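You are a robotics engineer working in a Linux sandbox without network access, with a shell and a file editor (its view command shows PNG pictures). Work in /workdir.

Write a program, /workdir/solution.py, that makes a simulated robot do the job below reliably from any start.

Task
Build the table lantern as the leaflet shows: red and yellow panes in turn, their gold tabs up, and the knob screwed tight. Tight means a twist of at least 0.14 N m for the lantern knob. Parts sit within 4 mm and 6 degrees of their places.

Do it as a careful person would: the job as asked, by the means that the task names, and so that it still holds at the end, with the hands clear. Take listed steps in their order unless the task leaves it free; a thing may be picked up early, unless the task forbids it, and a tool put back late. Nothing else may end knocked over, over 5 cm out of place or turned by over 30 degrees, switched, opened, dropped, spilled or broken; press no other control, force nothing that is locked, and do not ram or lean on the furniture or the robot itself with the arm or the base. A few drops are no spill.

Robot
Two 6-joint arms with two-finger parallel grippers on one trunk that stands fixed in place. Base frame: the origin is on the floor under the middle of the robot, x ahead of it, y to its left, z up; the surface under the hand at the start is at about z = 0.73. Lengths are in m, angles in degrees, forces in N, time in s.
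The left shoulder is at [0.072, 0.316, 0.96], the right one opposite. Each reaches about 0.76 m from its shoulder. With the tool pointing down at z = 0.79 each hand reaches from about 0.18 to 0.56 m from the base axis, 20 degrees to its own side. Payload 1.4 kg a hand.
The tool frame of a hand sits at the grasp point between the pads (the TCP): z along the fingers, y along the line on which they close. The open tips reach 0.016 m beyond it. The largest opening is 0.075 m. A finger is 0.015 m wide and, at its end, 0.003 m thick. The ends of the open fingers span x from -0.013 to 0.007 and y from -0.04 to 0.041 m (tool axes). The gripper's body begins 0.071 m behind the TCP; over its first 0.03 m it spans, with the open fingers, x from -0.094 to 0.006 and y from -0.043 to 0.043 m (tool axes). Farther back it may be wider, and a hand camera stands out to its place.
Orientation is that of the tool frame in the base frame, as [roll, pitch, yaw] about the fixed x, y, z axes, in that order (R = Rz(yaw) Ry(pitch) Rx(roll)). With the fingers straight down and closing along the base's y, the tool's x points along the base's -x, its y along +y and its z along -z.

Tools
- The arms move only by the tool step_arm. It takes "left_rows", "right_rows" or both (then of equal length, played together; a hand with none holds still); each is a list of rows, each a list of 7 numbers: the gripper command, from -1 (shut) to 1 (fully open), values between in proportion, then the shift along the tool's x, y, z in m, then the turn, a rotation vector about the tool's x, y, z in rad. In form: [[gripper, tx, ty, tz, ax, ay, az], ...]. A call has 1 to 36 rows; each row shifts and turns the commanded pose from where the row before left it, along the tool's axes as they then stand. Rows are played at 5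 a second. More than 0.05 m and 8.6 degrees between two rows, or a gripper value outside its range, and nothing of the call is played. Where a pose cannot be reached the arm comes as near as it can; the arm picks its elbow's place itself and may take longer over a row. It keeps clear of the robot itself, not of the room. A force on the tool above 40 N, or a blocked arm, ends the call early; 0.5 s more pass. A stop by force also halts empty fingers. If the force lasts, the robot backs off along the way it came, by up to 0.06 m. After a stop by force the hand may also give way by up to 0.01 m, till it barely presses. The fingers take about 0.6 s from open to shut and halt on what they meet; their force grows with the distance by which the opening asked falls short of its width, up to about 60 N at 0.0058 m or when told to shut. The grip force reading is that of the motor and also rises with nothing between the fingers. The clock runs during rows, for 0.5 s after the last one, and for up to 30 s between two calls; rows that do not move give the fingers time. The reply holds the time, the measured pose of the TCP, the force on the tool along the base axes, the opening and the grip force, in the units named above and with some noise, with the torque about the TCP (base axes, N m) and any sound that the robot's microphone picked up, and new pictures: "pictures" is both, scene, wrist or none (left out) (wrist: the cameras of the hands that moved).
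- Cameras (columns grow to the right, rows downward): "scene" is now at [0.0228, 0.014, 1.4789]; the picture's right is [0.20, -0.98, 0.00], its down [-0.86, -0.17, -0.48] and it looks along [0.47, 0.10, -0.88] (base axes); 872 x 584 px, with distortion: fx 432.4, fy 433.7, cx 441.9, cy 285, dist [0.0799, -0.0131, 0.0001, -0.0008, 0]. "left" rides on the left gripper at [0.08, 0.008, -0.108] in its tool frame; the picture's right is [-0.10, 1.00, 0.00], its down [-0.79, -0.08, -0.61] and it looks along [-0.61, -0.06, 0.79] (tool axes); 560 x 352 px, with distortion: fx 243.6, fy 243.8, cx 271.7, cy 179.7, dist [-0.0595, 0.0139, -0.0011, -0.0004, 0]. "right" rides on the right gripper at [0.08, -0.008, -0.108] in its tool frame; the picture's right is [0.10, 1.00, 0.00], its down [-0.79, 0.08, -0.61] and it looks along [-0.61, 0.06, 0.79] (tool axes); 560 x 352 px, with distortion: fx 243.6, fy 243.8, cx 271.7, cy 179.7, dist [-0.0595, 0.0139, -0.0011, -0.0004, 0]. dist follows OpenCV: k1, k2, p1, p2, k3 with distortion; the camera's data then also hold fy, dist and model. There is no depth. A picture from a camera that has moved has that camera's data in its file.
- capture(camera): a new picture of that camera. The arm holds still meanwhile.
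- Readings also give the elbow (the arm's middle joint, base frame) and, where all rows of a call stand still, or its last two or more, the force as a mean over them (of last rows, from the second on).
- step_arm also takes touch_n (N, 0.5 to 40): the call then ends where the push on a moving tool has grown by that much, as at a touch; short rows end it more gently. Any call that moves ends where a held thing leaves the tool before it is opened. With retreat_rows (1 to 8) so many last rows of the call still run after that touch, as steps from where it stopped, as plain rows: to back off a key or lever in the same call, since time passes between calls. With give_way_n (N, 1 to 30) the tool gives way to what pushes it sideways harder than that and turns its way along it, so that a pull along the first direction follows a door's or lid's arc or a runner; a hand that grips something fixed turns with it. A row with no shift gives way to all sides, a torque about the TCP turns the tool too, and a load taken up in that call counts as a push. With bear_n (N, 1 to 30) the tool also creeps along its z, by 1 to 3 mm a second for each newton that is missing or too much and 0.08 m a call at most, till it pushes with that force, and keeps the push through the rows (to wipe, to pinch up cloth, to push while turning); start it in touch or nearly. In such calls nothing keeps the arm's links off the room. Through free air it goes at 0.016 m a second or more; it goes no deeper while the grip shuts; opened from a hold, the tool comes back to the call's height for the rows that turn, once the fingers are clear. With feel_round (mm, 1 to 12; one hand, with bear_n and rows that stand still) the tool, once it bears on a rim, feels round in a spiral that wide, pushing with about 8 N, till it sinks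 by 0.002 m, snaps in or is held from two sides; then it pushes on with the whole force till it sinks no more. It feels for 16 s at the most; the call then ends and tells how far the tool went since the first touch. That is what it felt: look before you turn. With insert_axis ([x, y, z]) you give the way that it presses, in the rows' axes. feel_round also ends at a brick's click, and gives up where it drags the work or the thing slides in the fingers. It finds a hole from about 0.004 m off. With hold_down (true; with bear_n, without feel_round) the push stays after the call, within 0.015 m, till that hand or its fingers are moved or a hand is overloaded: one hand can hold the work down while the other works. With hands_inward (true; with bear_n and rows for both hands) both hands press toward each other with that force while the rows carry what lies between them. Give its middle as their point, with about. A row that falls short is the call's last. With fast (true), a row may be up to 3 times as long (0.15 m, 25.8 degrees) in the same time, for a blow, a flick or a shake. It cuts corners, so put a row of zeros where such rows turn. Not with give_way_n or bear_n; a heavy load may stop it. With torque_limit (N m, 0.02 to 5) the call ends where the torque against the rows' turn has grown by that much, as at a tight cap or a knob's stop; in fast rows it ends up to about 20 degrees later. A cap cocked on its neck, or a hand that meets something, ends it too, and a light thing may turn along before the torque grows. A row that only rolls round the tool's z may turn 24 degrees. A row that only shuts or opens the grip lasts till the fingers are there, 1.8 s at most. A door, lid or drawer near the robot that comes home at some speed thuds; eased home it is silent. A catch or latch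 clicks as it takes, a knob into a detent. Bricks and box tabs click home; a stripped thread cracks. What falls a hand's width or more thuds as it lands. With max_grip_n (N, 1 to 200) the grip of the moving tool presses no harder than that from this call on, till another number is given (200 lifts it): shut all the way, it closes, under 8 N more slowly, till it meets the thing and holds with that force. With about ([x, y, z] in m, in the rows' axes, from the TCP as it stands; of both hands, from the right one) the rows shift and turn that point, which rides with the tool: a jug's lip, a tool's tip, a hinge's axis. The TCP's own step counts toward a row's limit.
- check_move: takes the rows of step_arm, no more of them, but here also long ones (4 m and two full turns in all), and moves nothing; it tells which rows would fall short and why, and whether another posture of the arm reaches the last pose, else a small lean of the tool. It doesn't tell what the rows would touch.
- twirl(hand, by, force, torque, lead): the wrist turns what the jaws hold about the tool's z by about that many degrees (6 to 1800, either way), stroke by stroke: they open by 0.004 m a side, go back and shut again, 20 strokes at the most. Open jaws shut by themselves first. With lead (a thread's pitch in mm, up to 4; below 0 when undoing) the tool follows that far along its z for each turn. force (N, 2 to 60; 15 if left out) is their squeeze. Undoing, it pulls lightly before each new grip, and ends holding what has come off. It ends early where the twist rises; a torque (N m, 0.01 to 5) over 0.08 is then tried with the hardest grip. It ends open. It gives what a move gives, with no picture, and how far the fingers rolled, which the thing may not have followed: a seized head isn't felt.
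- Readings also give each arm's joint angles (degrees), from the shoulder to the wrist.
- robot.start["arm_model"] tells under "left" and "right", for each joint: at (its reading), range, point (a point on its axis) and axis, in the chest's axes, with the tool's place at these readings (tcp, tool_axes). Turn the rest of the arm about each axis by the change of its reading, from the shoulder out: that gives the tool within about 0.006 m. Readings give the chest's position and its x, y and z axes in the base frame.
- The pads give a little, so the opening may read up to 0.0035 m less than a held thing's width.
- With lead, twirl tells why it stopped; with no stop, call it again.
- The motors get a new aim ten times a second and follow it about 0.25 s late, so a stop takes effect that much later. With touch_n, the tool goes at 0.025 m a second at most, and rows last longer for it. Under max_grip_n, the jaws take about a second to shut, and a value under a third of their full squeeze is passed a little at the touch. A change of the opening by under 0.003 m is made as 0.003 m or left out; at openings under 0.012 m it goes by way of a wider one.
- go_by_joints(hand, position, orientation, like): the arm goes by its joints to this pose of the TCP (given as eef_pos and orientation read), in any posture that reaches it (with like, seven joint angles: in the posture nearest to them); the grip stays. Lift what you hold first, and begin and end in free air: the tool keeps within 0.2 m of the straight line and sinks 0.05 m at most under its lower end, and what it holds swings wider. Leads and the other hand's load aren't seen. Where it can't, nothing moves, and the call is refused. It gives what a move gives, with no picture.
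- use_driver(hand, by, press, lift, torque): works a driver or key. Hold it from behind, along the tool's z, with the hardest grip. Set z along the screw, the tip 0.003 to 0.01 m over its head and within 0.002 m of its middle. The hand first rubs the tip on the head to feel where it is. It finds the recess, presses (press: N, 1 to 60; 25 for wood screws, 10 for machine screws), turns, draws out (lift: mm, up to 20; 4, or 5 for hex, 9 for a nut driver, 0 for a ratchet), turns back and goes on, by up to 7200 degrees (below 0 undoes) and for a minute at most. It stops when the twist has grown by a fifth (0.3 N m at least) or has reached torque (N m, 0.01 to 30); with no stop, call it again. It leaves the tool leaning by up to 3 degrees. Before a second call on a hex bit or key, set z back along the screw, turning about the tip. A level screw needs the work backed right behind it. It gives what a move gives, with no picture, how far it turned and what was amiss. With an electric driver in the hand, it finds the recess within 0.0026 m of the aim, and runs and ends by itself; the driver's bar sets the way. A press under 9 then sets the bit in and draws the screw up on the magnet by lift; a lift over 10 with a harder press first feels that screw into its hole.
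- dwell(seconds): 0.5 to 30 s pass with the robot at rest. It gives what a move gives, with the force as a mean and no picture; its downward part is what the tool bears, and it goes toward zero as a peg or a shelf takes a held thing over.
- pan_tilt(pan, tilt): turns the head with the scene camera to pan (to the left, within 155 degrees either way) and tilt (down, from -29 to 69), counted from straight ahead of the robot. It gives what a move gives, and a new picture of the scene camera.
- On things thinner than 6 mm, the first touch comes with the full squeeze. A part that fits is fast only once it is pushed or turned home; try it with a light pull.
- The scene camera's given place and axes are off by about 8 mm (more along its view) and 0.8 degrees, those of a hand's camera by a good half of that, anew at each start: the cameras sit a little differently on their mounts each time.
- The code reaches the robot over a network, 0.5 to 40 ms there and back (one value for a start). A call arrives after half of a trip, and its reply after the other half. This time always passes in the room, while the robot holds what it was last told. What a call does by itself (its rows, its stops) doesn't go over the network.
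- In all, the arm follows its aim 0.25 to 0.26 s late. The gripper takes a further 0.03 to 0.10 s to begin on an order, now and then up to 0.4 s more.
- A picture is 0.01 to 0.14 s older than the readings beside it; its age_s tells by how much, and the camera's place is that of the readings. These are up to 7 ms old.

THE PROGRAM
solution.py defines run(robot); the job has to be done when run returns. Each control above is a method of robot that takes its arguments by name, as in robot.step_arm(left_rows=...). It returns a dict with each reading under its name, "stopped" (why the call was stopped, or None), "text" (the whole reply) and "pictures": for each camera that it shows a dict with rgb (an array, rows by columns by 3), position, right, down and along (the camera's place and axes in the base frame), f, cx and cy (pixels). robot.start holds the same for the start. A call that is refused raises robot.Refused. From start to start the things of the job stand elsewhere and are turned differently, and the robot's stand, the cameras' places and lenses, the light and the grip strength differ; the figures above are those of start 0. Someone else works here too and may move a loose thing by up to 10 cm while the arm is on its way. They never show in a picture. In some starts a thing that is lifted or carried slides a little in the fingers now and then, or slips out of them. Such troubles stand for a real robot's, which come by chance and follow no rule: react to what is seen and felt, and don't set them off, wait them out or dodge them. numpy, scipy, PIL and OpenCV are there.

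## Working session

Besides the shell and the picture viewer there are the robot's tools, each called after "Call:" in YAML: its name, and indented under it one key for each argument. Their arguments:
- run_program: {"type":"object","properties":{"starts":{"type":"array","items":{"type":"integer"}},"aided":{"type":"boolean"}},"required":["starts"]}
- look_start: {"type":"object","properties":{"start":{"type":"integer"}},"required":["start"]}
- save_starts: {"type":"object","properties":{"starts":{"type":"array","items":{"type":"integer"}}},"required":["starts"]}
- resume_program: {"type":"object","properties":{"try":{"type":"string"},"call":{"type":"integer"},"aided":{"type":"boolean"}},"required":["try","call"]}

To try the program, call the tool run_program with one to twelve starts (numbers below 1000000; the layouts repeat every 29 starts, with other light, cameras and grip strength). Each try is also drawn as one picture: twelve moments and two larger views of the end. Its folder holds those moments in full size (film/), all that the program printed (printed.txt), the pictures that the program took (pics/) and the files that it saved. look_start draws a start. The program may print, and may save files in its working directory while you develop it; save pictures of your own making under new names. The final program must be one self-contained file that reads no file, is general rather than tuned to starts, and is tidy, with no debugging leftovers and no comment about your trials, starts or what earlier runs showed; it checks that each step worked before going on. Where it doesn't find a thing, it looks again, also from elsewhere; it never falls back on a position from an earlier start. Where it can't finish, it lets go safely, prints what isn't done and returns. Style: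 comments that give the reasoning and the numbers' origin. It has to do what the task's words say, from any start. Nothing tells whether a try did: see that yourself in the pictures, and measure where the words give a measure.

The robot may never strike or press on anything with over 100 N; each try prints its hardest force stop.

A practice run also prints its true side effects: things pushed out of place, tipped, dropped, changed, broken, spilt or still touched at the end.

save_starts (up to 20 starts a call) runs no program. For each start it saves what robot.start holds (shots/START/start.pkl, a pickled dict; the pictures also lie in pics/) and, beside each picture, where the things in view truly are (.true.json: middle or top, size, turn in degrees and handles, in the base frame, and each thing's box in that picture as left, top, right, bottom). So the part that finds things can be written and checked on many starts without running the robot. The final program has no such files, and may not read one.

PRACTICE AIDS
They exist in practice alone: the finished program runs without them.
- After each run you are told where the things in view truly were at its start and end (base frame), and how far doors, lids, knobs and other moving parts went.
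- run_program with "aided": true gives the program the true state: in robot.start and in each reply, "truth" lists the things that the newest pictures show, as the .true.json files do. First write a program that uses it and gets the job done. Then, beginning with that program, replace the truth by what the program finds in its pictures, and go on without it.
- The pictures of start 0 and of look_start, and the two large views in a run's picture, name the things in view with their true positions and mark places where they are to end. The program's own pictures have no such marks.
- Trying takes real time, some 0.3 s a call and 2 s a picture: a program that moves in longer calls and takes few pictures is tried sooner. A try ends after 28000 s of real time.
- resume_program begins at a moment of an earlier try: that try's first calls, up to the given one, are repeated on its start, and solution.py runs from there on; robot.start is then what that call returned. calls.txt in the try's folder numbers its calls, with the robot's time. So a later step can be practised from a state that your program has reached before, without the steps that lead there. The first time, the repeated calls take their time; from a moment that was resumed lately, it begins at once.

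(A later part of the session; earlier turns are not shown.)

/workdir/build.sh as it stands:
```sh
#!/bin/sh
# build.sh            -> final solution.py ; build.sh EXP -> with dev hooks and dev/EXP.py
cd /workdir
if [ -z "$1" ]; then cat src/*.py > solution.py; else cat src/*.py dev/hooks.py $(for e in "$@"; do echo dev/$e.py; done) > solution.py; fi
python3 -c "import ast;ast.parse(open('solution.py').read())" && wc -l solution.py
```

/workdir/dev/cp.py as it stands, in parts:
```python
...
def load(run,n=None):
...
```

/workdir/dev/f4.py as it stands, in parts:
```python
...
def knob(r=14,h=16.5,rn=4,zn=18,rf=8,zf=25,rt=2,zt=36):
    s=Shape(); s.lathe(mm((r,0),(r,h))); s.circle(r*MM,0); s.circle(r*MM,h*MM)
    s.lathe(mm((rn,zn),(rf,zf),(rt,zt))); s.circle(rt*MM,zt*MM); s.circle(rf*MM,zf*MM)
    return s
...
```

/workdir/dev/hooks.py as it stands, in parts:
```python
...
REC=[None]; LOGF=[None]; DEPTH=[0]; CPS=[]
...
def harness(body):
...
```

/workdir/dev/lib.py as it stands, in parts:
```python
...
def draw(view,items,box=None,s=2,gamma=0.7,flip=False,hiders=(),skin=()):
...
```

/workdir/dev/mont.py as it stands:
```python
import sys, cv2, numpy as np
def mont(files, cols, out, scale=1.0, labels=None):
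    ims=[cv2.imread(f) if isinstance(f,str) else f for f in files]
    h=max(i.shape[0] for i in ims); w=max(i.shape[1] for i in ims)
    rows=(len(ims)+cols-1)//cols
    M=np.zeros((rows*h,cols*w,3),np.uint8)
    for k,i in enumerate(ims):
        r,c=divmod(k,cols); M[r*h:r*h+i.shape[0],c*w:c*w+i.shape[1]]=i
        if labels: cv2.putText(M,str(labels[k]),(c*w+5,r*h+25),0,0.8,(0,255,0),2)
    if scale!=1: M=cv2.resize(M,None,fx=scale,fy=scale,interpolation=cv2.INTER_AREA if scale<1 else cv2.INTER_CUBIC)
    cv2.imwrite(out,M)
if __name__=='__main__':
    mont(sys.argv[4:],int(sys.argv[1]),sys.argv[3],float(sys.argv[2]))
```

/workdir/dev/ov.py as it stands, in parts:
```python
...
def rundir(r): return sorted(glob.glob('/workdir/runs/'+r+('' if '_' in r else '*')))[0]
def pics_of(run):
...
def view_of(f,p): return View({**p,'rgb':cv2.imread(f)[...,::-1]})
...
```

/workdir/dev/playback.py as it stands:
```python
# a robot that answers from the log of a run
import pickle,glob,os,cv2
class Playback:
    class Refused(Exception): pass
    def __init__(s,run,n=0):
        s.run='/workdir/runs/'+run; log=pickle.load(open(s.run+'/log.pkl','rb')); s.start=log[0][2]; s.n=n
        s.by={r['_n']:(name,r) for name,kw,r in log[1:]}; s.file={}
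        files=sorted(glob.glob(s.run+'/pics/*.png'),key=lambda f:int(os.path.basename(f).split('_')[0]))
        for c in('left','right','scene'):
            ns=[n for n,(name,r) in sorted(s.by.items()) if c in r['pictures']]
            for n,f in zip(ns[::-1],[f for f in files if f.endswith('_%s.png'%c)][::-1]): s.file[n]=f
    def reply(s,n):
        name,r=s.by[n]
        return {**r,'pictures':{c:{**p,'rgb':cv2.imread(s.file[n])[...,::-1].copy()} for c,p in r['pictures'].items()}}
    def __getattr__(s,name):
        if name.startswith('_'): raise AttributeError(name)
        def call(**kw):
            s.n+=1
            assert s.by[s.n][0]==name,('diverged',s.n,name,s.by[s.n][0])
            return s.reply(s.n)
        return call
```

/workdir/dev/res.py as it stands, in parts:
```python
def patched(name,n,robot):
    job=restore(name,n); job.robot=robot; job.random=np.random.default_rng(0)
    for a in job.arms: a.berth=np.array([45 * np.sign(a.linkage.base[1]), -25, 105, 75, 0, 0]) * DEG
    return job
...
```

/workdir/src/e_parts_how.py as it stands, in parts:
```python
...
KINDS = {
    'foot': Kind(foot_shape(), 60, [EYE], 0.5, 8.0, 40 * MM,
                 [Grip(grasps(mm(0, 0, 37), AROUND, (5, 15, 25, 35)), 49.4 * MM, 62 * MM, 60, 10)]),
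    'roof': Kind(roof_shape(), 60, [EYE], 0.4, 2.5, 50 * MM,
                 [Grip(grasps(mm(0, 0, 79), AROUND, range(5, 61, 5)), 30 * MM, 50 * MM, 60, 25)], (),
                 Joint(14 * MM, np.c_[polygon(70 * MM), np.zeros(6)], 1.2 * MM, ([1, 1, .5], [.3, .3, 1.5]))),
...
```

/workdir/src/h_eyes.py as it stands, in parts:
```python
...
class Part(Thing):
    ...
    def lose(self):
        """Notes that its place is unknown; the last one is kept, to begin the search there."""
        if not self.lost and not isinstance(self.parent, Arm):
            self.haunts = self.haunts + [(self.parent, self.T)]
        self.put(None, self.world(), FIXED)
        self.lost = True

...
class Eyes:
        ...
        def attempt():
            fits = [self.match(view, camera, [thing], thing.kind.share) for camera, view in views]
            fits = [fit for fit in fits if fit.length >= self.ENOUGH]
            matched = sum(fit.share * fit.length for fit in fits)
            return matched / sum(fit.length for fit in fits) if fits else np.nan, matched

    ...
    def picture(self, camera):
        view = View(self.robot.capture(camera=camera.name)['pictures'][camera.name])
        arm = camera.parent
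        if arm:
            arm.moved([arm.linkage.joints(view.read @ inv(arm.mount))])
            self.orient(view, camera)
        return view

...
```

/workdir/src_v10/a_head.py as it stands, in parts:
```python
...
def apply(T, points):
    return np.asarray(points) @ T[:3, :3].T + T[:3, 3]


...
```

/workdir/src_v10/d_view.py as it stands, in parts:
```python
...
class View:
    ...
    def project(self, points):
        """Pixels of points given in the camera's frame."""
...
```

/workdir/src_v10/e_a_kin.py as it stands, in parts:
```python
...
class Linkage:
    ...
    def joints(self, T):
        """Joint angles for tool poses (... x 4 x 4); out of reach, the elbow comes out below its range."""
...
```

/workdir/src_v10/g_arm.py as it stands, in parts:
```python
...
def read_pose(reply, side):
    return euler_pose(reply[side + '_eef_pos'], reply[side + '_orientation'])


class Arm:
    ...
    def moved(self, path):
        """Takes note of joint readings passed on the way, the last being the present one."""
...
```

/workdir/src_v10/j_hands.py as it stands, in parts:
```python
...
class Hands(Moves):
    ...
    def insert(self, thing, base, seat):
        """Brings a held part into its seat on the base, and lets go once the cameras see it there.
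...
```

```bash
cd /workdir; cat dev/r1.py dev/res.py dev/hooks.py; cat runs/042_start152/printed.txt | tail -40
```

```text
def body(robot):
    job=patched('040_start43',503,robot)
    while not all(p.fitted for p in job.panes): job.attempt(job.add_one,job.panes)
    job.attempt(job.finish); job.picture(job.head)
run=harness(body)
def patched(name,n,robot):
    job=restore(name,n); job.robot=robot; job.random=np.random.default_rng(0)
    for a in job.arms: a.berth=np.array([45 * np.sign(a.linkage.base[1]), -25, 105, 75, 0, 0]) * DEG
    return job
def dropping(job,share,parts):
    def fetch(thing,plan,goal,heights):
        del job.fetch
        arm=plan.arm; job.park(job.other(arm)); job.take(thing,plan)
        path=job.route(arm,arm.joints_for(raised(goal,heights[-1])@inv(thing.T)))
        job.follow(arm,path[:max(1,int(share*len(path)))]); say('DROP at',show(thing.world()))
        job.open_jaws(arm,arm.holding.opening)
    def first():
        job.fetch=fetch if not hasattr(job,'dropped') else job.fetch; job.dropped=1
        try: return job.add_one(parts)
        finally: job.__dict__.pop('fetch',None)
    n=sum(bool(p.fitted) for p in parts)
    job.attempt(first); del job.dropped


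# ======== development hooks (never part of the final program)
import pickle, time, os, sys, traceback
np.set_printoptions(precision=2,suppress=True,linewidth=170)
class Rec:
    def __init__(s,robot): s._r=robot; s.start=robot.start; s.Refused=robot.Refused; s.log=[('start',{},robot.start)]; s.n=0; s.t=0; s.truth={}
    def __getattr__(s,name):
        if name.startswith('_'): raise AttributeError(name)
        def call(**kw):
            s.n+=1
            try: r=getattr(s._r,name)(**kw)
            except s.Refused as e: say('REFUSED',name,str(e)[:300]); raise
            s.t=r.get('time_s',s.t)
            s.log.append((name,kw,{**r,'_n':s.n,'pictures':{c:{k:v for k,v in p.items() if k!='rgb'} for c,p in (r.get('pictures') or {}).items()}}))
            if r.get('pictures'): s.truth[s.n]=r.get('truth',[])
            if r.get('stopped'): say('   STOPPED',name,r['stopped'])
            if 'sound' in r['text']: say('   SOUND',[l for l in r['text'].split('\n') if 'sound' in l])
            return r
        return call
REC=[None]; LOGF=[None]; DEPTH=[0]; CPS=[]
def say(*a):
    if LOGF[0] is None: LOGF[0]=open('dev.txt','w')
    print('[%d %.0fs]'%((REC[0].n,REC[0].t) if REC[0] else (0,0)),*a,file=LOGF[0],flush=True)
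def wrap(angle, period=2*np.pi): return (angle+period/2)%period-period/2
def mmv(v): return (np.asarray(v)/MM).round(1)
def show(T): return '%s yaw %.1f tilt %.1f'%(mmv(T[:3,3]),yaw_of(T)/DEG,tilt_of(T)/DEG)
def label(job,t): return t.name+(str(job.things.index(t)%6) if t.name in('pane','post') else '')
def brief(job,a):
    if isinstance(a,Part): return label(job,a)
    if isinstance(a,Arm): return a.side
    if isinstance(a,Thing): return a.name
    if isinstance(a,Plan): return 'plan(%s w%.0f)'%(a.arm.side,a.grip.width/MM)
    if isinstance(a,np.ndarray): return show(a) if a.shape==(4,4) else str(mmv(a)) if a.shape==(3,) else '.'
    if isinstance(a,list): return '['+' '.join(brief(job,x) for x in a[:7] if isinstance(x,Thing))+']'
    if isinstance(a,float): return '%.4g'%a
    return str(a)[:20] if isinstance(a,(int,bool,np.bool_,type(None))) else '.'
def traced(name,after=None):
    f=getattr(Job,name)
    def g(job,*a,**k):
        say('  '*DEPTH[0]+'>',name,*[brief(job,x) for x in a]); DEPTH[0]+=1
        try: r=f(job,*a,**k)
        except Trouble as e:
            if not getattr(e,'said',0): say('TROUBLE in',name,e); e.said=1
            raise
        finally: DEPTH[0]-=1
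        if after: say('  '*DEPTH[0]+'<',name,after(job,r,*a))
        return r
    setattr(Job,name,g)
def _rel(job,r,thing,base,seat): return '%s rel %s'%(r,(step_between(base.world()@seat,thing.world())/spread(1,1)).round(1))
for _n in 'get_ready place_foot shunt add_one screw withdraw take_stock finish take let_go put_down park peer'.split(): traced(_n)
traced('right_posts'); traced('check_posts',lambda job,r:'%s %s'%(r,np.array([tilt_of(p.T)/DEG for p in job.posts]).round(1)))
traced('insert',_rel); traced('sink',_rel)
traced('watch',lambda job,r,arm,target,*a:'%s q %s d %.2f'%(r,(arm.q/DEG).round(),np.linalg.norm(arm.camera.world()[:3,3]-target)))
traced('find',lambda job,r,v,c,t:'%s %s'%(r,show(t.world())))
traced('turn',lambda job,r,arm,*a:'at %d proud %.1f gap %.1f twist %.2f idle %.2f tight %s'%(r,(job.knob.T[2,3]-job.BOSS)/MM,arm.gap/MM,arm.twist,np.median(job.idle_twists),job.tight))
def _settle(job,arm,T,points,*tol,f=Job.settle):
    n=REC[0].n; a=mmv((apply(T,points)-apply(arm.world(),points)).mean(axis=0)); f(job,arm,T,points,*tol); m=apply(T,points)-apply(arm.world(),points)
    say('  '*DEPTH[0]+'settle',a,'->',mmv(m.mean(axis=0)),'max %.1f'%(np.abs(m[:,:2]).max()/MM),'in',REC[0].n-n)
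Job.settle=_settle
def _shut(job,arm,sq,f=Job.shut_jaws): f(job,arm,sq); say('  '*DEPTH[0]+'shut',sq,'gap %.1f'%(arm.gap/MM))
Job.shut_jaws=_shut
def _line(job,arm,T,*a,f=Job.line,**k):
    f(job,arm,T,*a,**k); r=REC[0].log[-1][2]
    say('  '*DEPTH[0]+'line to',mmv(T[:3,3]),'miss',(gap_between(T,arm.world())/spread(1,1)).round(1),'F',np.round(r[arm.side+'_contact_force']),'w %.1f gap %.1f'%(arm.weight,arm.gap/MM))
Job.line=_line
def _pic(job,camera,f=Job.picture):
    v=f(job,camera); v.n=REC[0].n; return v
Job.picture=_pic
OBS=[]; MID=dict(post=70.5,pane=76.5,crown=6,foot=20,candle=47,roof=49.5)
def _match(job,view,camera,things,share,*a,f=Job.match,**k):
    T0,J=job.forecast(camera,things[0]); sd=np.sqrt(np.diag(J@job.belief.cover@J.T)); fit=f(job,view,camera,things,share,*a,**k)
    n=getattr(view,'n',REC[0].n)
    if fit.length:
        OBS.append(dict(n=n,cam=camera.name,names=[label(job,t) for t in things],rel=[inv(things[0].world())@t.world() for t in things],T0=T0,T=fit.pose(),share=fit.share,length=fit.length,sd=sd,camT=camera.world(),finding='guess' in k))
        if len(things)>1 and 'guess' not in k: say('       orient',camera.name,'share %.2f len %d'%(fit.share,fit.length),(fit.step/spread(1,1)).round(1))
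    return fit
Job.match=_match
def _locate(job,views,thing,f=Job.locate):
    k=len(OBS); before=thing.world(); r=f(job,views,thing); obs=OBS[k:]; err=''
    if obs:
        ts=[t for c,v in views for t in REC[0].truth.get(getattr(v,'n',REC[0].n),[]) if thing.name in t['name']]
        if ts and thing.name in MID:
            m=apply(thing.world(),mm(0,0,MID[thing.name])); t=min(ts,key=lambda t:np.linalg.norm(t['centre']-m)); err='| est-true %s'%mmv(m-t['centre'])
        say('       see',label(job,thing),r,' '.join('%s#%d %.2f/%d'%(o['cam'][0],o['n'],o['share'],o['length']) for o in obs),'d',(gap_between(before,thing.world())/spread(1,1)).round(1),err)
    return r
Job.locate=_locate
_SHARED={id(v):('kind',k) for k,v in KINDS.items()}; _SHARED.update({id(v.shape):('shape',k) for k,v in KINDS.items()})
class _P(pickle.Pickler):
    def persistent_id(s,o):
        if isinstance(o,Rec): return 'robot'
        if isinstance(o,type) and globals().get(o.__name__) is o: return 'class:'+o.__name__
        if id(o) in _SHARED: return '%s:%s'%_SHARED[id(o)]
def dump():
    pickle.dump(REC[0].log,open('log.pkl','wb')); pickle.dump(OBS,open('obs.pkl','wb')); pickle.dump(dict(CPS),open('cps.pkl','wb'))
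def checkpoint(job):
    import io,zlib
    f=io.BytesIO(); _P(f).dump(job); CPS.append((REC[0].n,zlib.compress(f.getvalue()))); say('CHECKPOINT',REC[0].n,'cpu %.0f'%time.process_time())
def restore(run,n):
    import io,zlib
    class U(pickle.Unpickler):
        def persistent_load(s,p):
            if p=='robot': return REC[0]
            k,v=p.split(':'); return globals()[v] if k=='class' else KINDS[v] if k=='kind' else KINDS[v].shape
    job=U(io.BytesIO(zlib.decompress(pickle.load(open('/workdir/runs/%s/cps.pkl'%run,'rb'))[n]))).load()
    if REC[0]: REC[0].n=n
    return job
def _attempt(job,*a,f=Job.attempt): checkpoint(job); return f(job,*a)
Job.attempt=_attempt
def harness(body):
    def run(robot):
        REC[0]=Rec(robot); LOGF[0]=None; OBS.clear(); CPS.clear(); DEPTH[0]=0; t=time.time(); c=time.process_time()
        try: body(REC[0])
        except Exception: say(traceback.format_exc()); print(traceback.format_exc()[-600:])
        finally:
            say('END real %.0f s, cpu %.0f s'%(time.time()-t,time.process_time()-c)); dump()
    return run
Trouble: the knob slipped out of the fingers
Trouble: the knob is nowhere to be seen
Trouble: the knob is nowhere to be seen
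Trouble: the knob is not where it was
Trouble: the knob does not show from near
Giving up: a step failed five times
Not done: fit 1 x knob, screw the knob tight
```

```bash
cd /workdir; cat dev/lg.sh dev/cp.py; ls runs/042_start152; W=200 dev/lg.sh 042_start152 563 600 | cut -c1-220 | head -90
```

```text
#!/bin/sh
# lg.sh RUN from to [pattern of 'see' lines to keep]
awk -v a=$2 -v b=$3 -v p="${4:-NOTHING}" '{n=substr($1,2)+0} n>=a && n<=b && ($3!="see" || $4 ~ p)' /workdir/runs/$1/dev.txt | sed -E 's/ +/ /g; s/\[ /[/g; s/ \]/]/g; s/-0\.([] ])/0\1/g; s/([0-9])\.([] ])/\1\2/g' | cut -c1-${W:-200}
# load a checkpoint offline: from cp import *; job=load('030_start3',319)
import sys; sys.path.insert(0,'/workdir/dev')
import glob,io,zlib,pickle
import lib; from lib import *
def load(run,n=None):
    cps=pickle.load(open('/workdir/runs/%s/cps.pkl'%run,'rb'))
    if n is None: return sorted(cps)
    G=vars(lib)
    class U(pickle.Unpickler):
        def persistent_load(s,p):
            if p=='robot': return None
            k,v=p.split(':'); return G[v] if k=='class' else KINDS[v] if k=='kind' else KINDS[v].shape
    return U(io.BytesIO(zlib.decompress(cps[n]))).load()
calls.txt
cps.pkl
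dev.txt
ev.pkl
film
film.png
log.pkl
obs.pkl
pics
printed.txt
solution.py
[563 976s] < insert None rel [0.5 0.7 0 -0.1 -0.2 0.1]
[563 976s] CHECKPOINT 563 cpu 291
[563 976s] > add_one [knob]
[564 976s] > peer [255.2 -440.2 744]
[564 976s] > watch right [255.2 -440.2 744] 0.9599 None
[567 989s] < watch True q [-14 3 123 63 22 104] d 0.28
[568 989s] > find . right knob
[568 989s] < find True [234.7 -439.2 744] yaw 176.4 tilt 90.0
[568 989s] > watch left [418.7 24.7 1012.5] 0.4363 -2.284 . []
[569 995s] < watch True q [-33 -7 84 61 9 9] d 0.28
[569 995s] > take knob plan(right w28)
[573 1004s] line to [250.7 -439.5 775.1] miss [0.3 0.1 0.1 -0.2 -0.1 -0.1] F [0 -1 1] w 0.0 gap 49.8
[575 1006s] line to [250.9 -439.4 750.1] miss [0.8 -0.4 0.1 -0.1 0 0] F [-4 0 2] w 0.0 gap 49.8
[575 1006s] settle [-0.8 0.4 -0.1] -> [-0.8 0.4 -0.1] max 0.8 in 0
[577 1009s] shut 30 gap 27.0
[578 1012s] STOPPED step_arm stopped in row 8 (right hand): the held thing left the tool; the commanded pose is now the measured one
[578 1012s] TROUBLE in take the knob slipped out of the fingers
[578 1012s] > take_stock None
[578 1012s] > withdraw
[579 1013s] > park left
[582 1020s] > park right
[584 1025s] > find . scene knob
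[584 1025s] < find False [232.8 -438.3 775.5] yaw -30.9 tilt 90.3
[584 1025s] > find . scene knob
[584 1025s] < find False [232.8 -438.3 775.5] yaw -30.9 tilt 90.3
[584 1025s] > add_one [knob]
[585 1025s] > find . scene knob
[585 1025s] < find False [232.8 -438.3 775.5] yaw -30.9 tilt 90.3
[585 1025s] > peer [269.1 -479.4 730]
[585 1025s] > watch right [269.1 -479.4 730] 0.9599 None
[587 1036s] < watch True q [-20 2 127 50 23 81] d 0.28
[588 1036s] > find . right knob
[588 1036s] < find False [232.8 -438.3 775.5] yaw -30.9 tilt 90.3
[588 1036s] > peer [268.4 -279.4 730]
[588 1036s] > watch right [268.4 -279.4 730] 0.9599 None
[589 1040s] < watch True q [30 -3 132 58 21 102] d 0.29
[590 1040s] > find . right knob
[590 1040s] < find False [232.8 -438.3 775.5] yaw -30.9 tilt 90.3
[590 1040s] > peer [469.1 -478.7 730]
[590 1040s] > watch right [469.1 -478.7 730] 0.9599 None
[591 1046s] < watch True q [-11 36 80 61 23 74] d 0.28
[592 1046s] > find . right knob
[592 1046s] < find False [232.8 -438.3 775.5] yaw -30.9 tilt 90.3
[592 1046s] > peer [468.4 -278.7 730]
[592 1046s] > watch right [468.4 -278.7 730] 0.9599 None
[593 1051s] < watch True q [6 25 95 49 5 17] d 0.28
[594 1051s] > find . right knob
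[594 1051s] < find False [232.8 -438.3 775.5] yaw -30.9 tilt 90.3
[594 1051s] > peer [267.7 -79.4 730]
[594 1051s] > watch right [267.7 -79.4 730] 0.9599 None
[595 1059s] < watch True q [53 12 113 54 12 78] d 0.28
[596 1059s] > find . right knob
[596 1059s] < find False [232.8 -438.3 775.5] yaw -30.9 tilt 90.3
[596 1059s] > peer [467.7 -78.7 730]
[596 1059s] > watch right [467.7 -78.7 730] 0.9599 None
[597 1070s] < watch True q [21 29 91 46 -17 -56] d 0.28
[598 1070s] > find . right knob
[598 1070s] < find False [232.8 -438.3 775.5] yaw -30.9 tilt 90.3
[598 1070s] > peer [669.1 -478 730]
[598 1070s] > watch right [669.1 -478 730] 0.9599 None
[599 1078s] < watch True q [-7 57 51 47 20 29] d 0.28
[600 1078s] > find . right knob
[600 1078s] < find False [232.8 -438.3 775.5] yaw -30.9 tilt 90.3
[600 1078s] > peer [668.4 -278 730]
[600 1078s] > watch right [668.4 -278 730] 0.9599 None
```

```bash
cd /workdir; sed -n 575,590p runs/042_start152/calls.txt | cut -c1-160
cat > dev/r1.py <<'EOF'
def body(robot):
    job=patched('042_start152',563,robot); REC[0].n=583
    for a in job.arms:
        a.command=read_pose(robot.start,a.side); a.moved([a.linkage.joints(a.command)]); a.gap=robot.start[a.side+'_finger_gap']; a.grip=0.123
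    job.knob.lose()
    job.attempt(job.take_stock)
    while not job.knob.fitted: job.attempt(job.add_one,[job.knob])
    job.attempt(job.screw); job.attempt(job.check_posts)
    job.attempt(job.finish); job.picture(job.head)
run=harness(body)
EOF
./build.sh res r1
```

```text
575 1006.2 s step_arm
576 1007.1 s step_arm
577 1009.2 s step_arm
578 1012.1 s step_arm
579 1012.9 s go_by_joints
580 1018.2 s step_arm
581 1019.0 s go_by_joints
582 1020.1 s step_arm
583 1024.8 s step_arm
584 1024.8 s capture
585 1028.4 s capture
586 1034.4 s step_arm
587 1035.7 s step_arm
588 1035.8 s capture
589 1040.0 s step_arm
590 1040.0 s capture
2581 solution.py
```

Call:
resume_program:
  try: "042_start152"
  call: 583

```text
start 152: the program ran to its end; ended at 1410 s after 205 calls; force stops 0; side effects: none; picture: runs/043_start152/film.png
truly, at the start (base frame, m): lantern foot middle [0.42, 0.028, 0.75], turned -10.0 degrees; battery candle middle [0.555, -0.167, 0.777], turned -110.0 degrees; lantern post middle [0.251, 0.27, 0.82], turned -174.0 degrees; lantern post middle [0.306, 0.275, 0.82], turned -175.0 degrees; lantern post middle [0.361, 0.28, 0.82], turned -175.0 degrees; lantern post middle [0.256, 0.216, 0.82], turned -175.0 degrees; lantern post middle [0.311, 0.221, 0.82], turned -175.0 degrees; lantern post middle [0.366, 0.226, 0.82], turned -175.0 degrees; fish pane middle [0.263, 0.369, 0.82], turned -65.0 degrees; blossom pane middle [0.305, 0.389, 0.82], turned -65.0 degrees; fish pane middle [0.396, 0.432, 0.82], turned -65.0 degrees; blossom pane middle [0.353, 0.412, 0.82], turned -65.0 degrees; fish pane middle [0.441, 0.453, 0.82], turned -65.0 degrees; blossom pane middle [0.486, 0.474, 0.82], turned -65.0 degrees; crown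 frame middle [0.304, -0.252, 0.736], turned -84.0 degrees; lantern roof middle [0.643, -0.341, 0.779], turned 171.0 degrees
truly, at the end (base frame, m): lantern foot middle [0.42, 0.028, 0.75], turned -10.0 degrees; lantern post middle [0.503, 0.012, 0.827], turned -145.0 degrees; lantern post middle [0.475, 0.092, 0.827], turned -161.0 degrees; lantern post middle [0.391, 0.108, 0.827], turned 166.0 degrees; lantern post middle [0.364, -0.037, 0.827], turned 93.0 degrees; lantern post middle [0.336, 0.043, 0.827], turned 153.0 degrees; fish pane middle [0.405, -0.044, 0.832], turned -11.0 degrees; blossom pane middle [0.433, 0.1, 0.832], turned -11.0 degrees; blossom pane middle [0.35, 0.004, 0.832], turned -71.0 degrees; fish pane middle [0.363, 0.075, 0.832], turned -131.0 degrees; blossom pane middle [0.475, -0.021, 0.832], turned -131.0 degrees; crown frame middle [0.419, 0.027, 0.891], turned -131.0 degrees; lantern roof middle [0.419, 0.027, 0.938], turned -132.0 degrees; lantern knob middle [0.419, 0.027, 0.993], turned 176.0 degrees; pane rack middle [0.375, 0.422, 0.75], turned -65.0 degrees; post holder middle [0.308, 0.248, 0.746], turned -84.0 degrees
```

```bash
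cd /workdir; cat runs/043_start152/printed.txt; W=170 dev/lg.sh 043_start152 583 680 knob | head -90; grep "< turn" runs/043_start152/dev.txt | tail -4
```

```text
[583 0s] CHECKPOINT 583 cpu 2
[583 0s] > take_stock
[583 0s] > withdraw
[584 1026s] > park left
[585 1026s] > park right
[586 1026s] > find . scene knob
[586 1026s] < find True [245 -425.4 749.8] yaw -26.2 tilt 117.0
[586 1026s] see knob True s#586 0.94/97 d [0 0 0 0 0 0] 
[586 1026s] CHECKPOINT 586 cpu 6
[586 1026s] > add_one [knob]
[587 1026s] see knob True s#587 0.93/97 d [0 0 0 0 0 -0.1] 
[587 1026s] > peer [261.3 -433.4 740.5]
[587 1026s] > watch right [261.3 -433.4 740.5] 0.9599 None
[589 1038s] < watch True q [-12 4 122 62 22 105] d 0.28
[590 1038s] see knob True r#590 0.81/164 d [0 -0.1 0 0 0 0.7] 
[590 1038s] > find . right knob
[590 1038s] < find True [244.9 -425.6 749.8] yaw -24.8 tilt 117.0
[590 1038s] > watch left [418.7 24.7 1012.5] 0.4363 -2.55 . []
[592 1050s] < watch True q [-23 -1 78 68 24 29] d 0.28
[592 1050s] > take knob plan(right w28)
[595 1057s] see knob True r#595 0.91/197 d [0 0.7 0 0 0 -0.6] 
[596 1059s] line to [258.1 -431.2 776.2] miss [0.5 0.3 -1 -0.2 0 0] F [0 1 2] w 0.0 gap 50.5
[597 1059s] see knob True r#597 0.82/202 d [-0.1 0 0 0 0 -0.1] 
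[598 1061s] line to [258 -431.2 751.2] miss [0.5 -0.5 -1 -0.2 -0.3 0.2] F [-2 2 2] w 0.0 gap 50.5
[598 1061s] settle [-0.6 0.5 1] -> [-0.6 0.5 1] max 0.6 in 0
[600 1064s] shut 30 gap 27.2
[601 1066s] line to [258.6 -431.7 790.3] miss [-0.3 0.3 -2.3 -0.1 -0.2 0] F [3 -2 -3] w 0.3 gap 27.2
[603 1076s] > insert knob roof [0 0 92] yaw 165.0 tilt 0.0
[606 1076s] see knob True l#604 0.90/62 r#605 0.87/178 d [-0.5 -0.4 -0.2 0.1 -0.3 0] 
[607 1079s] line to [413.1 20.7 1005.2] miss [-0.5 -1 -2.2 -0.5 0.4 -0.1] F [0 0 1] w 0.3 gap 27.2
[610 1079s] see knob True l#608 0.85/62 r#609 0.88/173 d [-0.1 -0.1 -0.1 -0.1 -0.1 0] 
[613 1084s] settle [0.9 1.1 0.7] -> [0.4 -0.2 0.5] max 0.4 in 3
[613 1084s] > sink knob roof [0 0 92] yaw 165.0 tilt 0.0
[615 1086s] line to [413.6 21 992.2] miss [0.5 -0.3 1.4 0.1 0 -0.1] F [-1 1 3] w 0.3 gap 27.2
[615 1086s] < sink True rel [-0.3 0.5 -0.1 -0.1 0.1 -0.1]
[618 1086s] see knob True l#616 0.84/58 r#617 0.85/150 l#616 0.81/57 r#617 0.80/148 d [-0.2 -0.1 -0.1 -0.1 0 0] 
[618 1086s] > let_go right
[621 1092s] line to [414.1 20.8 1023.8] miss [-0.2 0.2 -2.4 -0.1 0.1 -0.1] F [-1 0 -3] w 0.0 gap 50.2
[624 1092s] see knob True l#622 0.93/82 r#623 0.86/203 d [-0.1 -0.1 0.7 0.1 0.3 0] 
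[624 1092s] < insert None rel [0.1 0 0.7 -0.3 -0.2 0]
[624 1092s] CHECKPOINT 624 cpu 20
[624 1092s] > screw
[624 1092s] > park right
[630 1107s] see knob True l#629 0.78/209 s#630 0.84/65 l#629 0.80/209 s#630 0.85/65 d [0 0.1 0 -0.1 -0.2 0] 
[631 1111s] line to [415.6 27.7 998.9] miss [0.3 0.4 -0.4 0 -0.2 -0.1] F [5 -4 2] w 0.0 gap 50.0
[633 1114s] see knob True l#633 0.76/201 l#633 0.77/203 d [0 0 0.1 -0.1 0 0] 
[634 1115s] settle [0.8 1.5 -1.6] -> [0.3 0 1] max 0.3 in 1
[634 1115s] > turn left . False
[635 1118s] shut 20 gap 27.2
[637 1123s] < turn at 18 proud 6.3 gap 27.0 twist 0.06 idle 0.10 tight False
[641 1129s] see knob True l#641 0.77/203 l#641 0.75/203 d [0 0 -0.3 0 0 0] 
[641 1129s] settle [1.3 -0.3 -0.4] -> [1.3 -0.3 -0.4] max 1.3 in 0
[641 1129s] > turn left . False
[642 1132s] shut 20 gap 26.9
[644 1136s] < turn at 18 proud 6.1 gap 26.9 twist 0.12 idle 0.10 tight False
[648 1143s] see knob True l#648 0.76/201 l#648 0.72/201 d [0 0 -0.1 0 0.1 0] 
[648 1143s] settle [-0.2 0.6 -0.8] -> [-0.2 0.6 -0.8] max 0.6 in 0
[648 1143s] > turn left . False
[649 1145s] shut 20 gap 27.0
[651 1150s] < turn at 18 proud 6.0 gap 27.0 twist 0.10 idle 0.10 tight False
[655 1156s] see knob True l#655 0.76/203 l#655 0.75/201 d [0 0 -0.3 0 0 0] 
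[655 1156s] settle [0.8 0.1 -0.9] -> [0.8 0.1 -0.9] max 0.8 in 0
[655 1156s] > turn left . False
[656 1159s] shut 20 gap 27.4
[658 1164s] < turn at 18 proud 5.6 gap 27.4 twist 0.10 idle 0.10 tight False
[662 1171s] see knob True l#662 0.84/202 d [0 0 -0.3 0 0.1 0] 
[662 1171s] settle [-0.3 0.1 -1] -> [-0.3 0.1 -1] max 0.3 in 0
[662 1171s] > turn left . False
[663 1174s] shut 20 gap 27.0
[665 1179s] < turn at 18 proud 5.4 gap 27.0 twist 0.12 idle 0.10 tight False
[669 1186s] see knob True l#669 0.75/203 l#669 0.74/203 d [0 0 -0.3 0 0 0] 
[669 1186s] settle [0.3 0.4 -1.7] -> [0.3 0.4 -1.7] max 0.4 in 0
[669 1186s] > turn left . False
[670 1188s] shut 20 gap 26.9
[672 1193s] < turn at 18 proud 5.0 gap 26.9 twist 0.04 idle 0.10 tight False
[676 1200s] see knob True l#676 0.68/203 l#676 0.68/203 d [0 0 -0.4 0 0 0] 
[676 1200s] settle [0.6 -0.9 0.6] -> [0.6 -0.9 0.6] max 0.9 in 0
[676 1200s] > turn left . False
[677 1202s] shut 20 gap 26.9
[679 1208s] < turn at 18 proud 4.7 gap 26.9 twist 0.10 idle 0.10 tight False
[735 1320s]   < turn at 18 proud 1.9 gap 26.9 twist 0.06 idle 0.08 tight False
[749 1338s]   < turn at 18 proud 1.6 gap 26.5 twist 0.10 idle 0.08 tight False
[763 1356s]   < turn at 18 proud 1.2 gap 26.9 twist 0.06 idle 0.08 tight False
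[773 1370s]   < turn at 7 proud 0.6 gap 26.2 twist 0.30 idle 0.08 tight True
```

```bash
cd /workdir; W=210 dev/lg.sh 042_start155 482 552 pane | grep -v "see pane[0-9] None" | head -90
```

```text
[483 838s] see pane5 True r#481 0.74/652 l#482 0.80/597 s#483 1.00/57 r#481 0.75/642 l#482 0.83/597 s#483 1.00/57 d [0.2 -1.7 -1 -0.5 -0.1 1] 
[484 841s] line to [375.4 143.3 1055.2] miss [1.2 0.5 0.5 -0.2 0.1 0.3] F [4 1 2] w 0.3 gap 59.2
[487 841s] see pane5 True r#485 0.73/665 l#486 0.78/602 s#487 0.64/47 r#485 0.73/662 l#486 0.79/602 s#487 0.64/46 d [-0.1 -0.2 -0.1 -0.1 0 0.1] 
[489 845s] settle [-1.1 -0.6 -0.9] -> [0.7 0.4 0.8] max 0.9 in 2
[489 845s] > sink pane5 crown [-63.7 36.8 -129] yaw -120.0 tilt 0.0
[491 848s] line to [376.8 143.1 1039.6] miss [0.7 0.5 -0.1 -0.2 0 0.2] F [7 0 4] w 0.3 gap 59.2
[492 850s] line to [376.8 143.1 1016.9] miss [0.3 -0.1 0.6 -0.1 0.2 0.1] F [4 0 2] w 0.3 gap 59.2
[493 853s] line to [376.8 143.1 977.5] miss [0.5 -0.1 -1.2 0.1 0.1 0] F [0 2 2] w 0.3 gap 59.2
[494 855s] line to [376.8 143.1 936.3] miss [0.6 -0.4 -0.9 0 0.2 0] F [0 1 2] w 0.3 gap 59.2
[495 857s] line to [376.8 143.1 925.8] miss [-0.3 -0.2 -0.4 0 0.1 0.1] F [0 0 1] w 0.3 gap 59.2
[496 859s] line to [376.8 143.1 919.4] miss [-0.2 -0.4 -2.6 0.1 0.2 -0.2] F [-1 0 0] w 0.3 gap 59.2
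[497 860s] line to [376.8 143.1 914.3] miss [0.5 -0.3 1.3 -0.1 -0.2 0.1] F [1 0 3] w 0.3 gap 59.2
[497 860s] < sink True rel [-0.6 1 5.8 0.2 0.1 0.1]
[500 860s] see pane5 True r#498 0.75/39 l#499 0.49/510 r#498 0.56/49 l#499 0.61/560 d [7.4 -15.8 1.1 -6.5 -3.1 0.4] 
[500 860s] > sink pane5 crown [-63.7 36.8 -129] yaw -120.0 tilt 0.0
[500 860s] < sink True rel [-0.3 18.1 6.2 7.3 0.2 0.3]
[503 860s] see pane5 True r#501 0.38/64 l#502 0.62/567 r#501 0.39/58 l#502 0.63/562 d [0 0.3 0.1 0 0 0.3] 
[505 872s] line to [376.6 141.6 1055.9] miss [0.4 -0.6 -0.5 -0.6 0 -0.1] F [-4 1 -3] w 0.3 gap 59.2
[508 872s] see pane5 True r#506 0.78/659 l#507 0.76/597 s#508 0.83/53 r#506 0.78/659 l#507 0.76/595 s#508 0.71/53 d [-7.2 15.9 0.5 6.5 2.9 -0.3] 
[514 880s] settle [6.4 -13.9 -0.6] -> [0.2 0 0] max 0.9 in 6
[514 880s] > sink pane5 crown [-63.7 36.8 -129] yaw -120.0 tilt 0.0
[516 884s] line to [377.2 142.8 1041] miss [0.1 0.1 0 -0.1 0.1 0] F [6 -1 4] w 0.3 gap 59.2
[517 886s] line to [377.2 142.8 1021.1] miss [0.6 -0.4 1.1 -0.1 0 0.1] F [3 0 2] w 0.3 gap 59.2
[518 888s] line to [377.2 142.8 982.2] miss [-0.4 0.1 -0.5 0 -0.1 -0.1] F [0 0 2] w 0.3 gap 59.2
[519 891s] line to [377.2 142.8 941.7] miss [-0.2 0.2 0.1 -0.1 0.3 0] F [-1 -1 2] w 0.3 gap 59.2
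[520 893s] line to [377.2 142.8 926] miss [-0.5 -0.1 -0.6 0 0.2 0] F [1 0 2] w 0.3 gap 59.2
[521 895s] line to [377.2 142.8 919.3] miss [-0.8 0.2 -1.3 0 0.2 -0.1] F [1 0 2] w 0.3 gap 59.2
[522 896s] line to [377.2 142.8 914.5] miss [0.1 -0.1 1.1 -0.1 0.1 0] F [-1 1 4] w 0.3 gap 59.2
[522 896s] < sink True rel [0.4 0.2 5.6 0 -0.1 0]
[525 896s] see pane5 True r#523 0.80/34 l#524 0.52/510 r#523 0.57/45 l#524 0.62/540 d [7 -15.3 1.3 -6.4 -2.9 0.3] 
[525 896s] > sink pane5 crown [-63.7 36.8 -129] yaw -120.0 tilt 0.0
[525 896s] < sink True rel [0.5 16.9 6.5 7.1 -0.2 0.2]
[528 896s] see pane5 True r#526 0.24/37 l#527 0.67/562 r#526 0.58/44 l#527 0.66/562 d [0.1 -0.2 0.1 -0.1 0 0.3] 
[530 908s] line to [376.8 141.5 1055.8] miss [-0.1 0.2 0.8 -0.2 0 -0.1] F [-3 2 -2] w 0.3 gap 59.2
[533 908s] see pane5 True r#531 0.77/660 l#532 0.78/602 s#533 0.81/55 r#531 0.79/660 l#532 0.78/602 s#533 0.78/55 d [-5.9 13.1 0.3 5.4 2.5 -0.3] 
[537 914s] settle [4.8 -11.9 -1.6] -> [-0.2 -0.2 -0.2] max 0.8 in 4
[537 914s] > sink pane5 crown [-63.7 36.8 -129] yaw -120.0 tilt 0.0
[539 917s] line to [377.4 142.8 1040.5] miss [0.2 0.5 0.4 -0.2 0.1 0.1] F [3 -1 1] w 0.3 gap 59.2
[540 920s] line to [377.4 142.8 1020.8] miss [0.5 -0.3 0.9 -0.1 -0.1 0] F [4 0 3] w 0.3 gap 59.2
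[541 922s] line to [377.4 142.8 981.7] miss [0.7 0.2 -0.9 0 0.1 0.2] F [1 0 1] w 0.3 gap 59.2
[542 924s] line to [377.4 142.8 940.8] miss [-0.2 0.1 0.3 0 0 0] F [0 -1 1] w 0.3 gap 59.2
[543 927s] line to [377.4 142.8 926.1] miss [-0.1 -0.5 -1.1 0 0.1 -0.1] F [-1 1 3] w 0.3 gap 59.2
[544 928s] line to [377.4 142.8 919] miss [-0.2 -0.5 -0.7 0 0.1 0] F [1 2 1] w 0.3 gap 59.2
[545 930s] line to [377.4 142.8 914.6] miss [0.5 -0.4 1.4 -0.1 0 -0.1] F [0 0 3] w 0.3 gap 59.2
[545 930s] < sink True rel [-0.2 0.8 5.9 0.1 0 -0.1]
[548 930s] see pane5 True r#546 0.77/34 l#547 0.52/512 r#546 0.57/43 l#547 0.65/550 d [2.1 -4.8 0.2 -1.7 -0.8 -0.3] 
[548 930s] > let_go left
[551 935s] line to [378.1 142.3 946.1] miss [-0.5 0.2 -0.4 -0.1 0 0] F [0 0 -3] w 0.0 gap 72.4
```

```bash
cd /workdir; cat dev/rp.py | head -80; ls dev
```

```text
# replays a run's perception events with the present src: python3 dev/rp.py RUN [last call]  -> /tmp/rp/RUN/dev.txt
import sys,os,glob,pickle; sys.path.insert(0,'/workdir/dev')
from playback import Playback
for f in sorted(glob.glob('/workdir/'+os.environ.get('SRC','src')+'/*.py'))+['/workdir/dev/hooks.py']: exec(compile(open(f).read(),f,'exec'))
if os.environ.get('PATCH'): exec(open(os.environ['PATCH']).read())
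def replay(name,upto=10**9):
    d='/tmp/rp/'+name+os.environ.get('TAG',''); os.makedirs(d,exist_ok=True); os.chdir(d)
    P=Playback(name); REC[0]=R=Rec(P); LOGF[0]=None; OBS.clear(); job=Job(R); T=job.things; arm=dict(left=job.left,right=job.right)
    cam=dict(left=job.left.camera,right=job.right.camera,scene=job.head); out=[]; fresh=False
    def view(n,c):
        v=View(P.reply(n)['pictures'][c]); v.n=n; return v
    def true(t,n):
        ts=[x for k in sorted(R.truth) if n-12<k<=n for x in R.truth[k] if t.name in x['name']]
        if not ts or t.name not in MID: return None
        m=apply(t.world(),mm(0,0,MID[t.name])); x=min(ts[::-1],key=lambda x:round(np.linalg.norm(x['centre']-m),2)); return m-x['centre'],wrap(yaw_of(t.world())-x['yaw']*DEG,60*DEG if t.name!='pane' else 90*DEG)
    errs={}
    import re
    for nm,y in re.findall(r'\[5 \d+s\] +> find . scene (\w+)\n.*yaw (\S+)',open(P.run+'/dev.txt').read()):
        if nm in('foot','roof','crown','rack','stand'): getattr(job,nm).T=pose(turn=float(y)*DEG*Z)
    evs=pickle.load(open(P.run+'/ev.pkl','rb')); from collections import Counter; burst=Counter(e[1] for e in evs if e[0]=='seat')
    for e in evs:
        if e[0]=='seat' and burst[e[1]]>5: continue
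        k,n,a=e[0],e[1],e[2:]; P.n=R.n=n
        if n>upto: break
        try:
            if k=='note': job.note(arm[a[0]],P.reply(n),a[1])
            elif k=='look':
                job.look([cam[c] for c in a[0]],[T[i] for i in a[1]]); fresh=True
                errs={i:true(T[i],R.n) for i in set(a[1])|{0}}
            elif k=='picture': job.picture(cam[a[0]])
            elif k=='survey':
                m=job.survey(view(*a),cam[a[1]])
                if m: out.append('<%d missing %s>'%(n,[t.name for t in m]))
            elif k=='find': job.find(view(*a[:2]),cam[a[1]],T[a[2]])
            elif k=='locate': job.locate([(cam[c],view(v,c)) for c,v in a[0]],T[a[1]])
            elif k=='find_table': job.find_table()
            elif k=='see_fingers': job.see_fingers(arm[a[0]],View(P.start['pictures'][a[0]]))
            elif k=='count_in': job.count_in([T[i] for i in a[0]])
            elif k=='seat': T[a[0]].seat(T[a[1]],a[2])
            elif k=='lay': T[a[0]].lay(*a[1:])
            elif k=='lose': T[a[0]].lose()
            elif k=='loosen': job.belief.loosen(*a)
            elif k in('pass_to','grasped'): t=T[a[0]]; job.grasped(t,Plan(arm[a[1]],(list(t.kind.grips)+list(t.kind.side_grips))[a[2]],a[3],0))
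            elif k=='sink' and fresh:
                t,b=T[a[0]],T[a[1]]; fresh=False; J=adjoint(inv(t.world()))@(t.jacobian()-b.jacobian()); sd=np.sqrt(np.diag(J@job.belief.cover@J.T))/spread(1,1)
                et,eb=errs.get(a[0]),errs.get(a[1])
                if et and eb:
                    e3=(et[0]-eb[0])/MM; RES.append(e3); out.append('%s@%d(%.1f %.1f %.1f%s)'%(t.name[:2],n,*e3,' y%.1f'%(wrap(et[1]-eb[1],30*DEG)/DEG) if t.kind.period else ''))
                    say('SINK',out[-1],'sd',sd.round(1))
        except Trouble as x: out.append('<%d %s>'%(n,x))
    pickle.dump(OBS,open('obs.pkl','wb'))
    if not os.environ.get('Q'): print(name,*out); print('  tints',[(len(p.tints),np.percentile(p.tints,[25,50,75]).round(2).tolist() if p.tints else 0) for p in T[6:12]])
    print(name,'rms',np.sqrt(np.mean(np.square(RES),axis=0)).round(2)); RES.clear()
    return job
RES=[]
if __name__=='__main__':
    for a in sys.argv[1:]: replay(a.split(':')[0],*map(int,a.split(':')[1:]))
aided.py
base.py
bl.py
cal.py
cmp.py
common.py
cp.py
crop.py
d1.py
d2.py
d3.py
e1.py
e10.py
e11.py
e12.py
e13.py
e14.py
e2.py
e3.py
e4.py
e5.py
e6.py
e7.py
e8.py
e9.py
edit.py
eo.py
events.py
f1.py
f2.py
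f3.py
f4.py
fake.py
fd.py
few.py
fixp.py
fr2.py
fr3.py
fr4.py
fric.py
full.py
gd.py
gd2.py
heads.pkl
hooks.py
k6.py
kg.py
kin.py
kn.py
kt.py
kz.py
last.py
lay.py
lean.py
lg.sh
lib.py
models.py
mont.py
ov.py
p1.py
p2.py
p3.py
p9.py
playback.py
pm.py
pm2.py
pnp_004_start4.pkl
pnp_005_start27.pkl
pnp_005_start28.pkl
probe.py
probe_eval.py
r1.py
r2.py
r3.py
r4.py
r5.py
r6.py
r7.py
r8.py
res.py
res_n
rp.py
s1.py
shapefit.py
sim.py
sk.py
st.py
surv.py
t1.pkl
t1.py
t10.py
t2.py
t3.py
t4.py
t5.py
t6.py
t7.py
t8.py
t9.py
tl.py
top.py
tr.py
tri.py
truefound.py
tv.py
tw.py
w1.py
```

```bash
cd /workdir; cat dev/ov.py; python3 - <<'EOF'
import pickle,numpy as np
o=pickle.load(open('/workdir/runs/042_start155/obs.pkl','rb'))
for i,e in enumerate(o):
    if e['n'] in (499,550,552,553) and 'pane' in e['names'][0]: print(i,e['n'],e['cam'],e['names'],round(e['share'],2),int(e['length']),(e['sd']*[1e3,1e3,1e3,57,57,57]).round(1))
EOF
```

```text
# overlay of the observations of a run: python3 dev/ov.py RUN N... -> view/ov.png  (S=scale, RAW=1 no overlay, PRE=1 forecasts, C=cols)
import sys; sys.path.insert(0,'/workdir/dev')
from lib import *
def rundir(r): return sorted(glob.glob('/workdir/runs/'+r+('' if '_' in r else '*')))[0]
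def pics_of(run):
    log=pickle.load(open(run+'/log.pkl','rb')); files=sorted(glob.glob(run+'/pics/*.png'),key=lambda f:int(os.path.basename(f).split('_')[0]))
    out={}
    byc={c:[f for f in files if f.endswith('_'+c+'.png') and not os.path.basename(f).startswith('000')] for c in ('left','right','scene')}
    seq={c:[] for c in byc}
    for name,kw,r in log[1:]:
        for c,p in (r.get('pictures') or {}).items(): seq[c].append((r.get('_n'),p))
    for c in byc:
        for (n,p),f in zip(seq[c][::-1],byc[c][::-1]): out[n]=(f,p)
    return out
def view_of(f,p): return View({**p,'rgb':cv2.imread(f)[...,::-1]})
if __name__=='__main__':
    run=rundir(sys.argv[1]); P=pics_of(run); obs=pickle.load(open(run+'/obs.pkl','rb'))
    ims=[]; s=float(os.environ.get('S',1.5))
    for n in map(int,sys.argv[2:]):
        v=view_of(*P[n]); last={}
        for o in obs:
            if o['n']==n and (len(o['names'])==1 and not o['finding'] or os.environ.get('ALL')):
                for nm,rel in zip(o['names'],o['rel']): last[nm]=o['T0' if os.environ.get('PRE') else 'T']@rel
        items=[] if os.environ.get('RAW') else [(KINDS[k.rstrip('0123456789')].shape,T) for k,T in last.items()]
        box=eval(os.environ.get('BOX','None'))
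        ims.append(draw(v,items,box=box,s=s,flip='scene' not in P[n][0]))
    mont(ims,int(os.environ.get('C',2 if len(ims)>1 else 1)),'/workdir/view/ov.png',labels=sys.argv[2:])
1757 499 left ['pane5'] 0.49 510 [0.4 0.5 0.3 0.3 0.2 0.3]
1759 499 left ['pane5'] 0.61 560 [ 0.4 18.2  3.   7.   0.2  1. ]
1931 552 right ['pane5'] 0.78 131 [0.8 0.5 0.5 0.3 0.3 0.5]
1932 553 left ['pane5'] 0.69 419 [0.7 0.6 0.5 0.2 0.3 0.5]
1933 552 right ['pane5'] 0.81 124 [2.1 2.1 5.  2.5 2.5 2.1]
1934 553 left ['pane5'] 0.68 422 [2.1 1.9 1.9 0.9 1.4 1.4]
```

```bash
cd /workdir; export OMP_NUM_THREADS=1 OPENBLAS_NUM_THREADS=1; cat > dev/fl.py <<'EOF'
import sys; sys.path.insert(0,'/workdir/dev')
from ov import *
run=rundir(sys.argv[1]); P=pics_of(run); obs=pickle.load(open(run+'/obs.pkl','rb')); ims=[]
box=eval(os.environ.get('BOX','None')); s=float(os.environ.get('S',3))
for k,i in enumerate(map(int,sys.argv[2:])):
    o=obs[i]; v=view_of(*P[o['n']])
    if k==0: ims.append(draw(v,[],box=box,s=s,flip=True))
    ims.append(draw(v,[(KINDS['pane'].shape,o['T'])],box=box,s=s,flip=True))
mont(ims,3,'/workdir/view/ov.png')
EOF
python3 - <<'EOF'
import sys; sys.path.insert(0,'/workdir/dev')
from ov import *
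run=rundir('042_start155'); P=pics_of(run); obs=pickle.load(open(run+'/obs.pkl','rb'))
o=obs[1757]; v=view_of(*P[499]); px=v.project(apply(o['T'],KINDS['pane'].shape.corners)); print(px.min(0),px.max(0))
EOF
grep -n "def draw" -A22 dev/lib.py
```

```text
[212.2629 -50.6617] [320.1    177.7687]
7:def draw(view,items,box=None,s=2,gamma=0.7,flip=False,hiders=(),skin=()):
8-    img=(255*view.rgb**gamma).astype('uint8')[...,::-1]
9-    x0,y0,x1,y1=box if box is not None else (0,0,view.width,view.height); x0=max(int(x0),0);y0=max(int(y0),0);x1=int(x1);y1=int(y1)
10-    img=cv2.resize(img[y0:y1,x0:x1],None,fx=s,fy=s,interpolation=cv2.INTER_CUBIC)
11-    def dots(P,c):
12-        for u in (view.project(P)-[x0,y0]+0.5)*s-0.5: cv2.circle(img,(int(round(u[0]*8)),int(round(u[1]*8))),7 if s>2 else 3,c,-1,cv2.LINE_AA,3)
13-    for i,(sh,T) in enumerate(items):
14-        p,t=visible_edges(view,sh,T,[(a,b,-0.0003) for j,(a,b) in enumerate(items) if j!=i]+list(hiders))
15-        dots(apply(T,p),[(0,255,0),(255,255,0),(255,0,255)][i%3])
16-    for sh,T in skin:
17-        P=apply(T,sh.skin); dots(P[P[:,2]>0.03],(0,255,255))
18-    return img[::-1,::-1].copy() if flip else img
19-def shot(s): return pickle.load(open(f'/workdir/shots/{s}/start.pkl','rb'))
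20-def shot_truth(s): return json.load(open(glob.glob(f'/workdir/shots/{s}/pics/*scene.true.json')[0]))['things']
```

```bash
cd /workdir; export OMP_NUM_THREADS=1 OPENBLAS_NUM_THREADS=1; BOX="(195,0,340,195)" S=4 python3 dev/fl.py 042_start155 1757 1759
```

```text
(no output)
```

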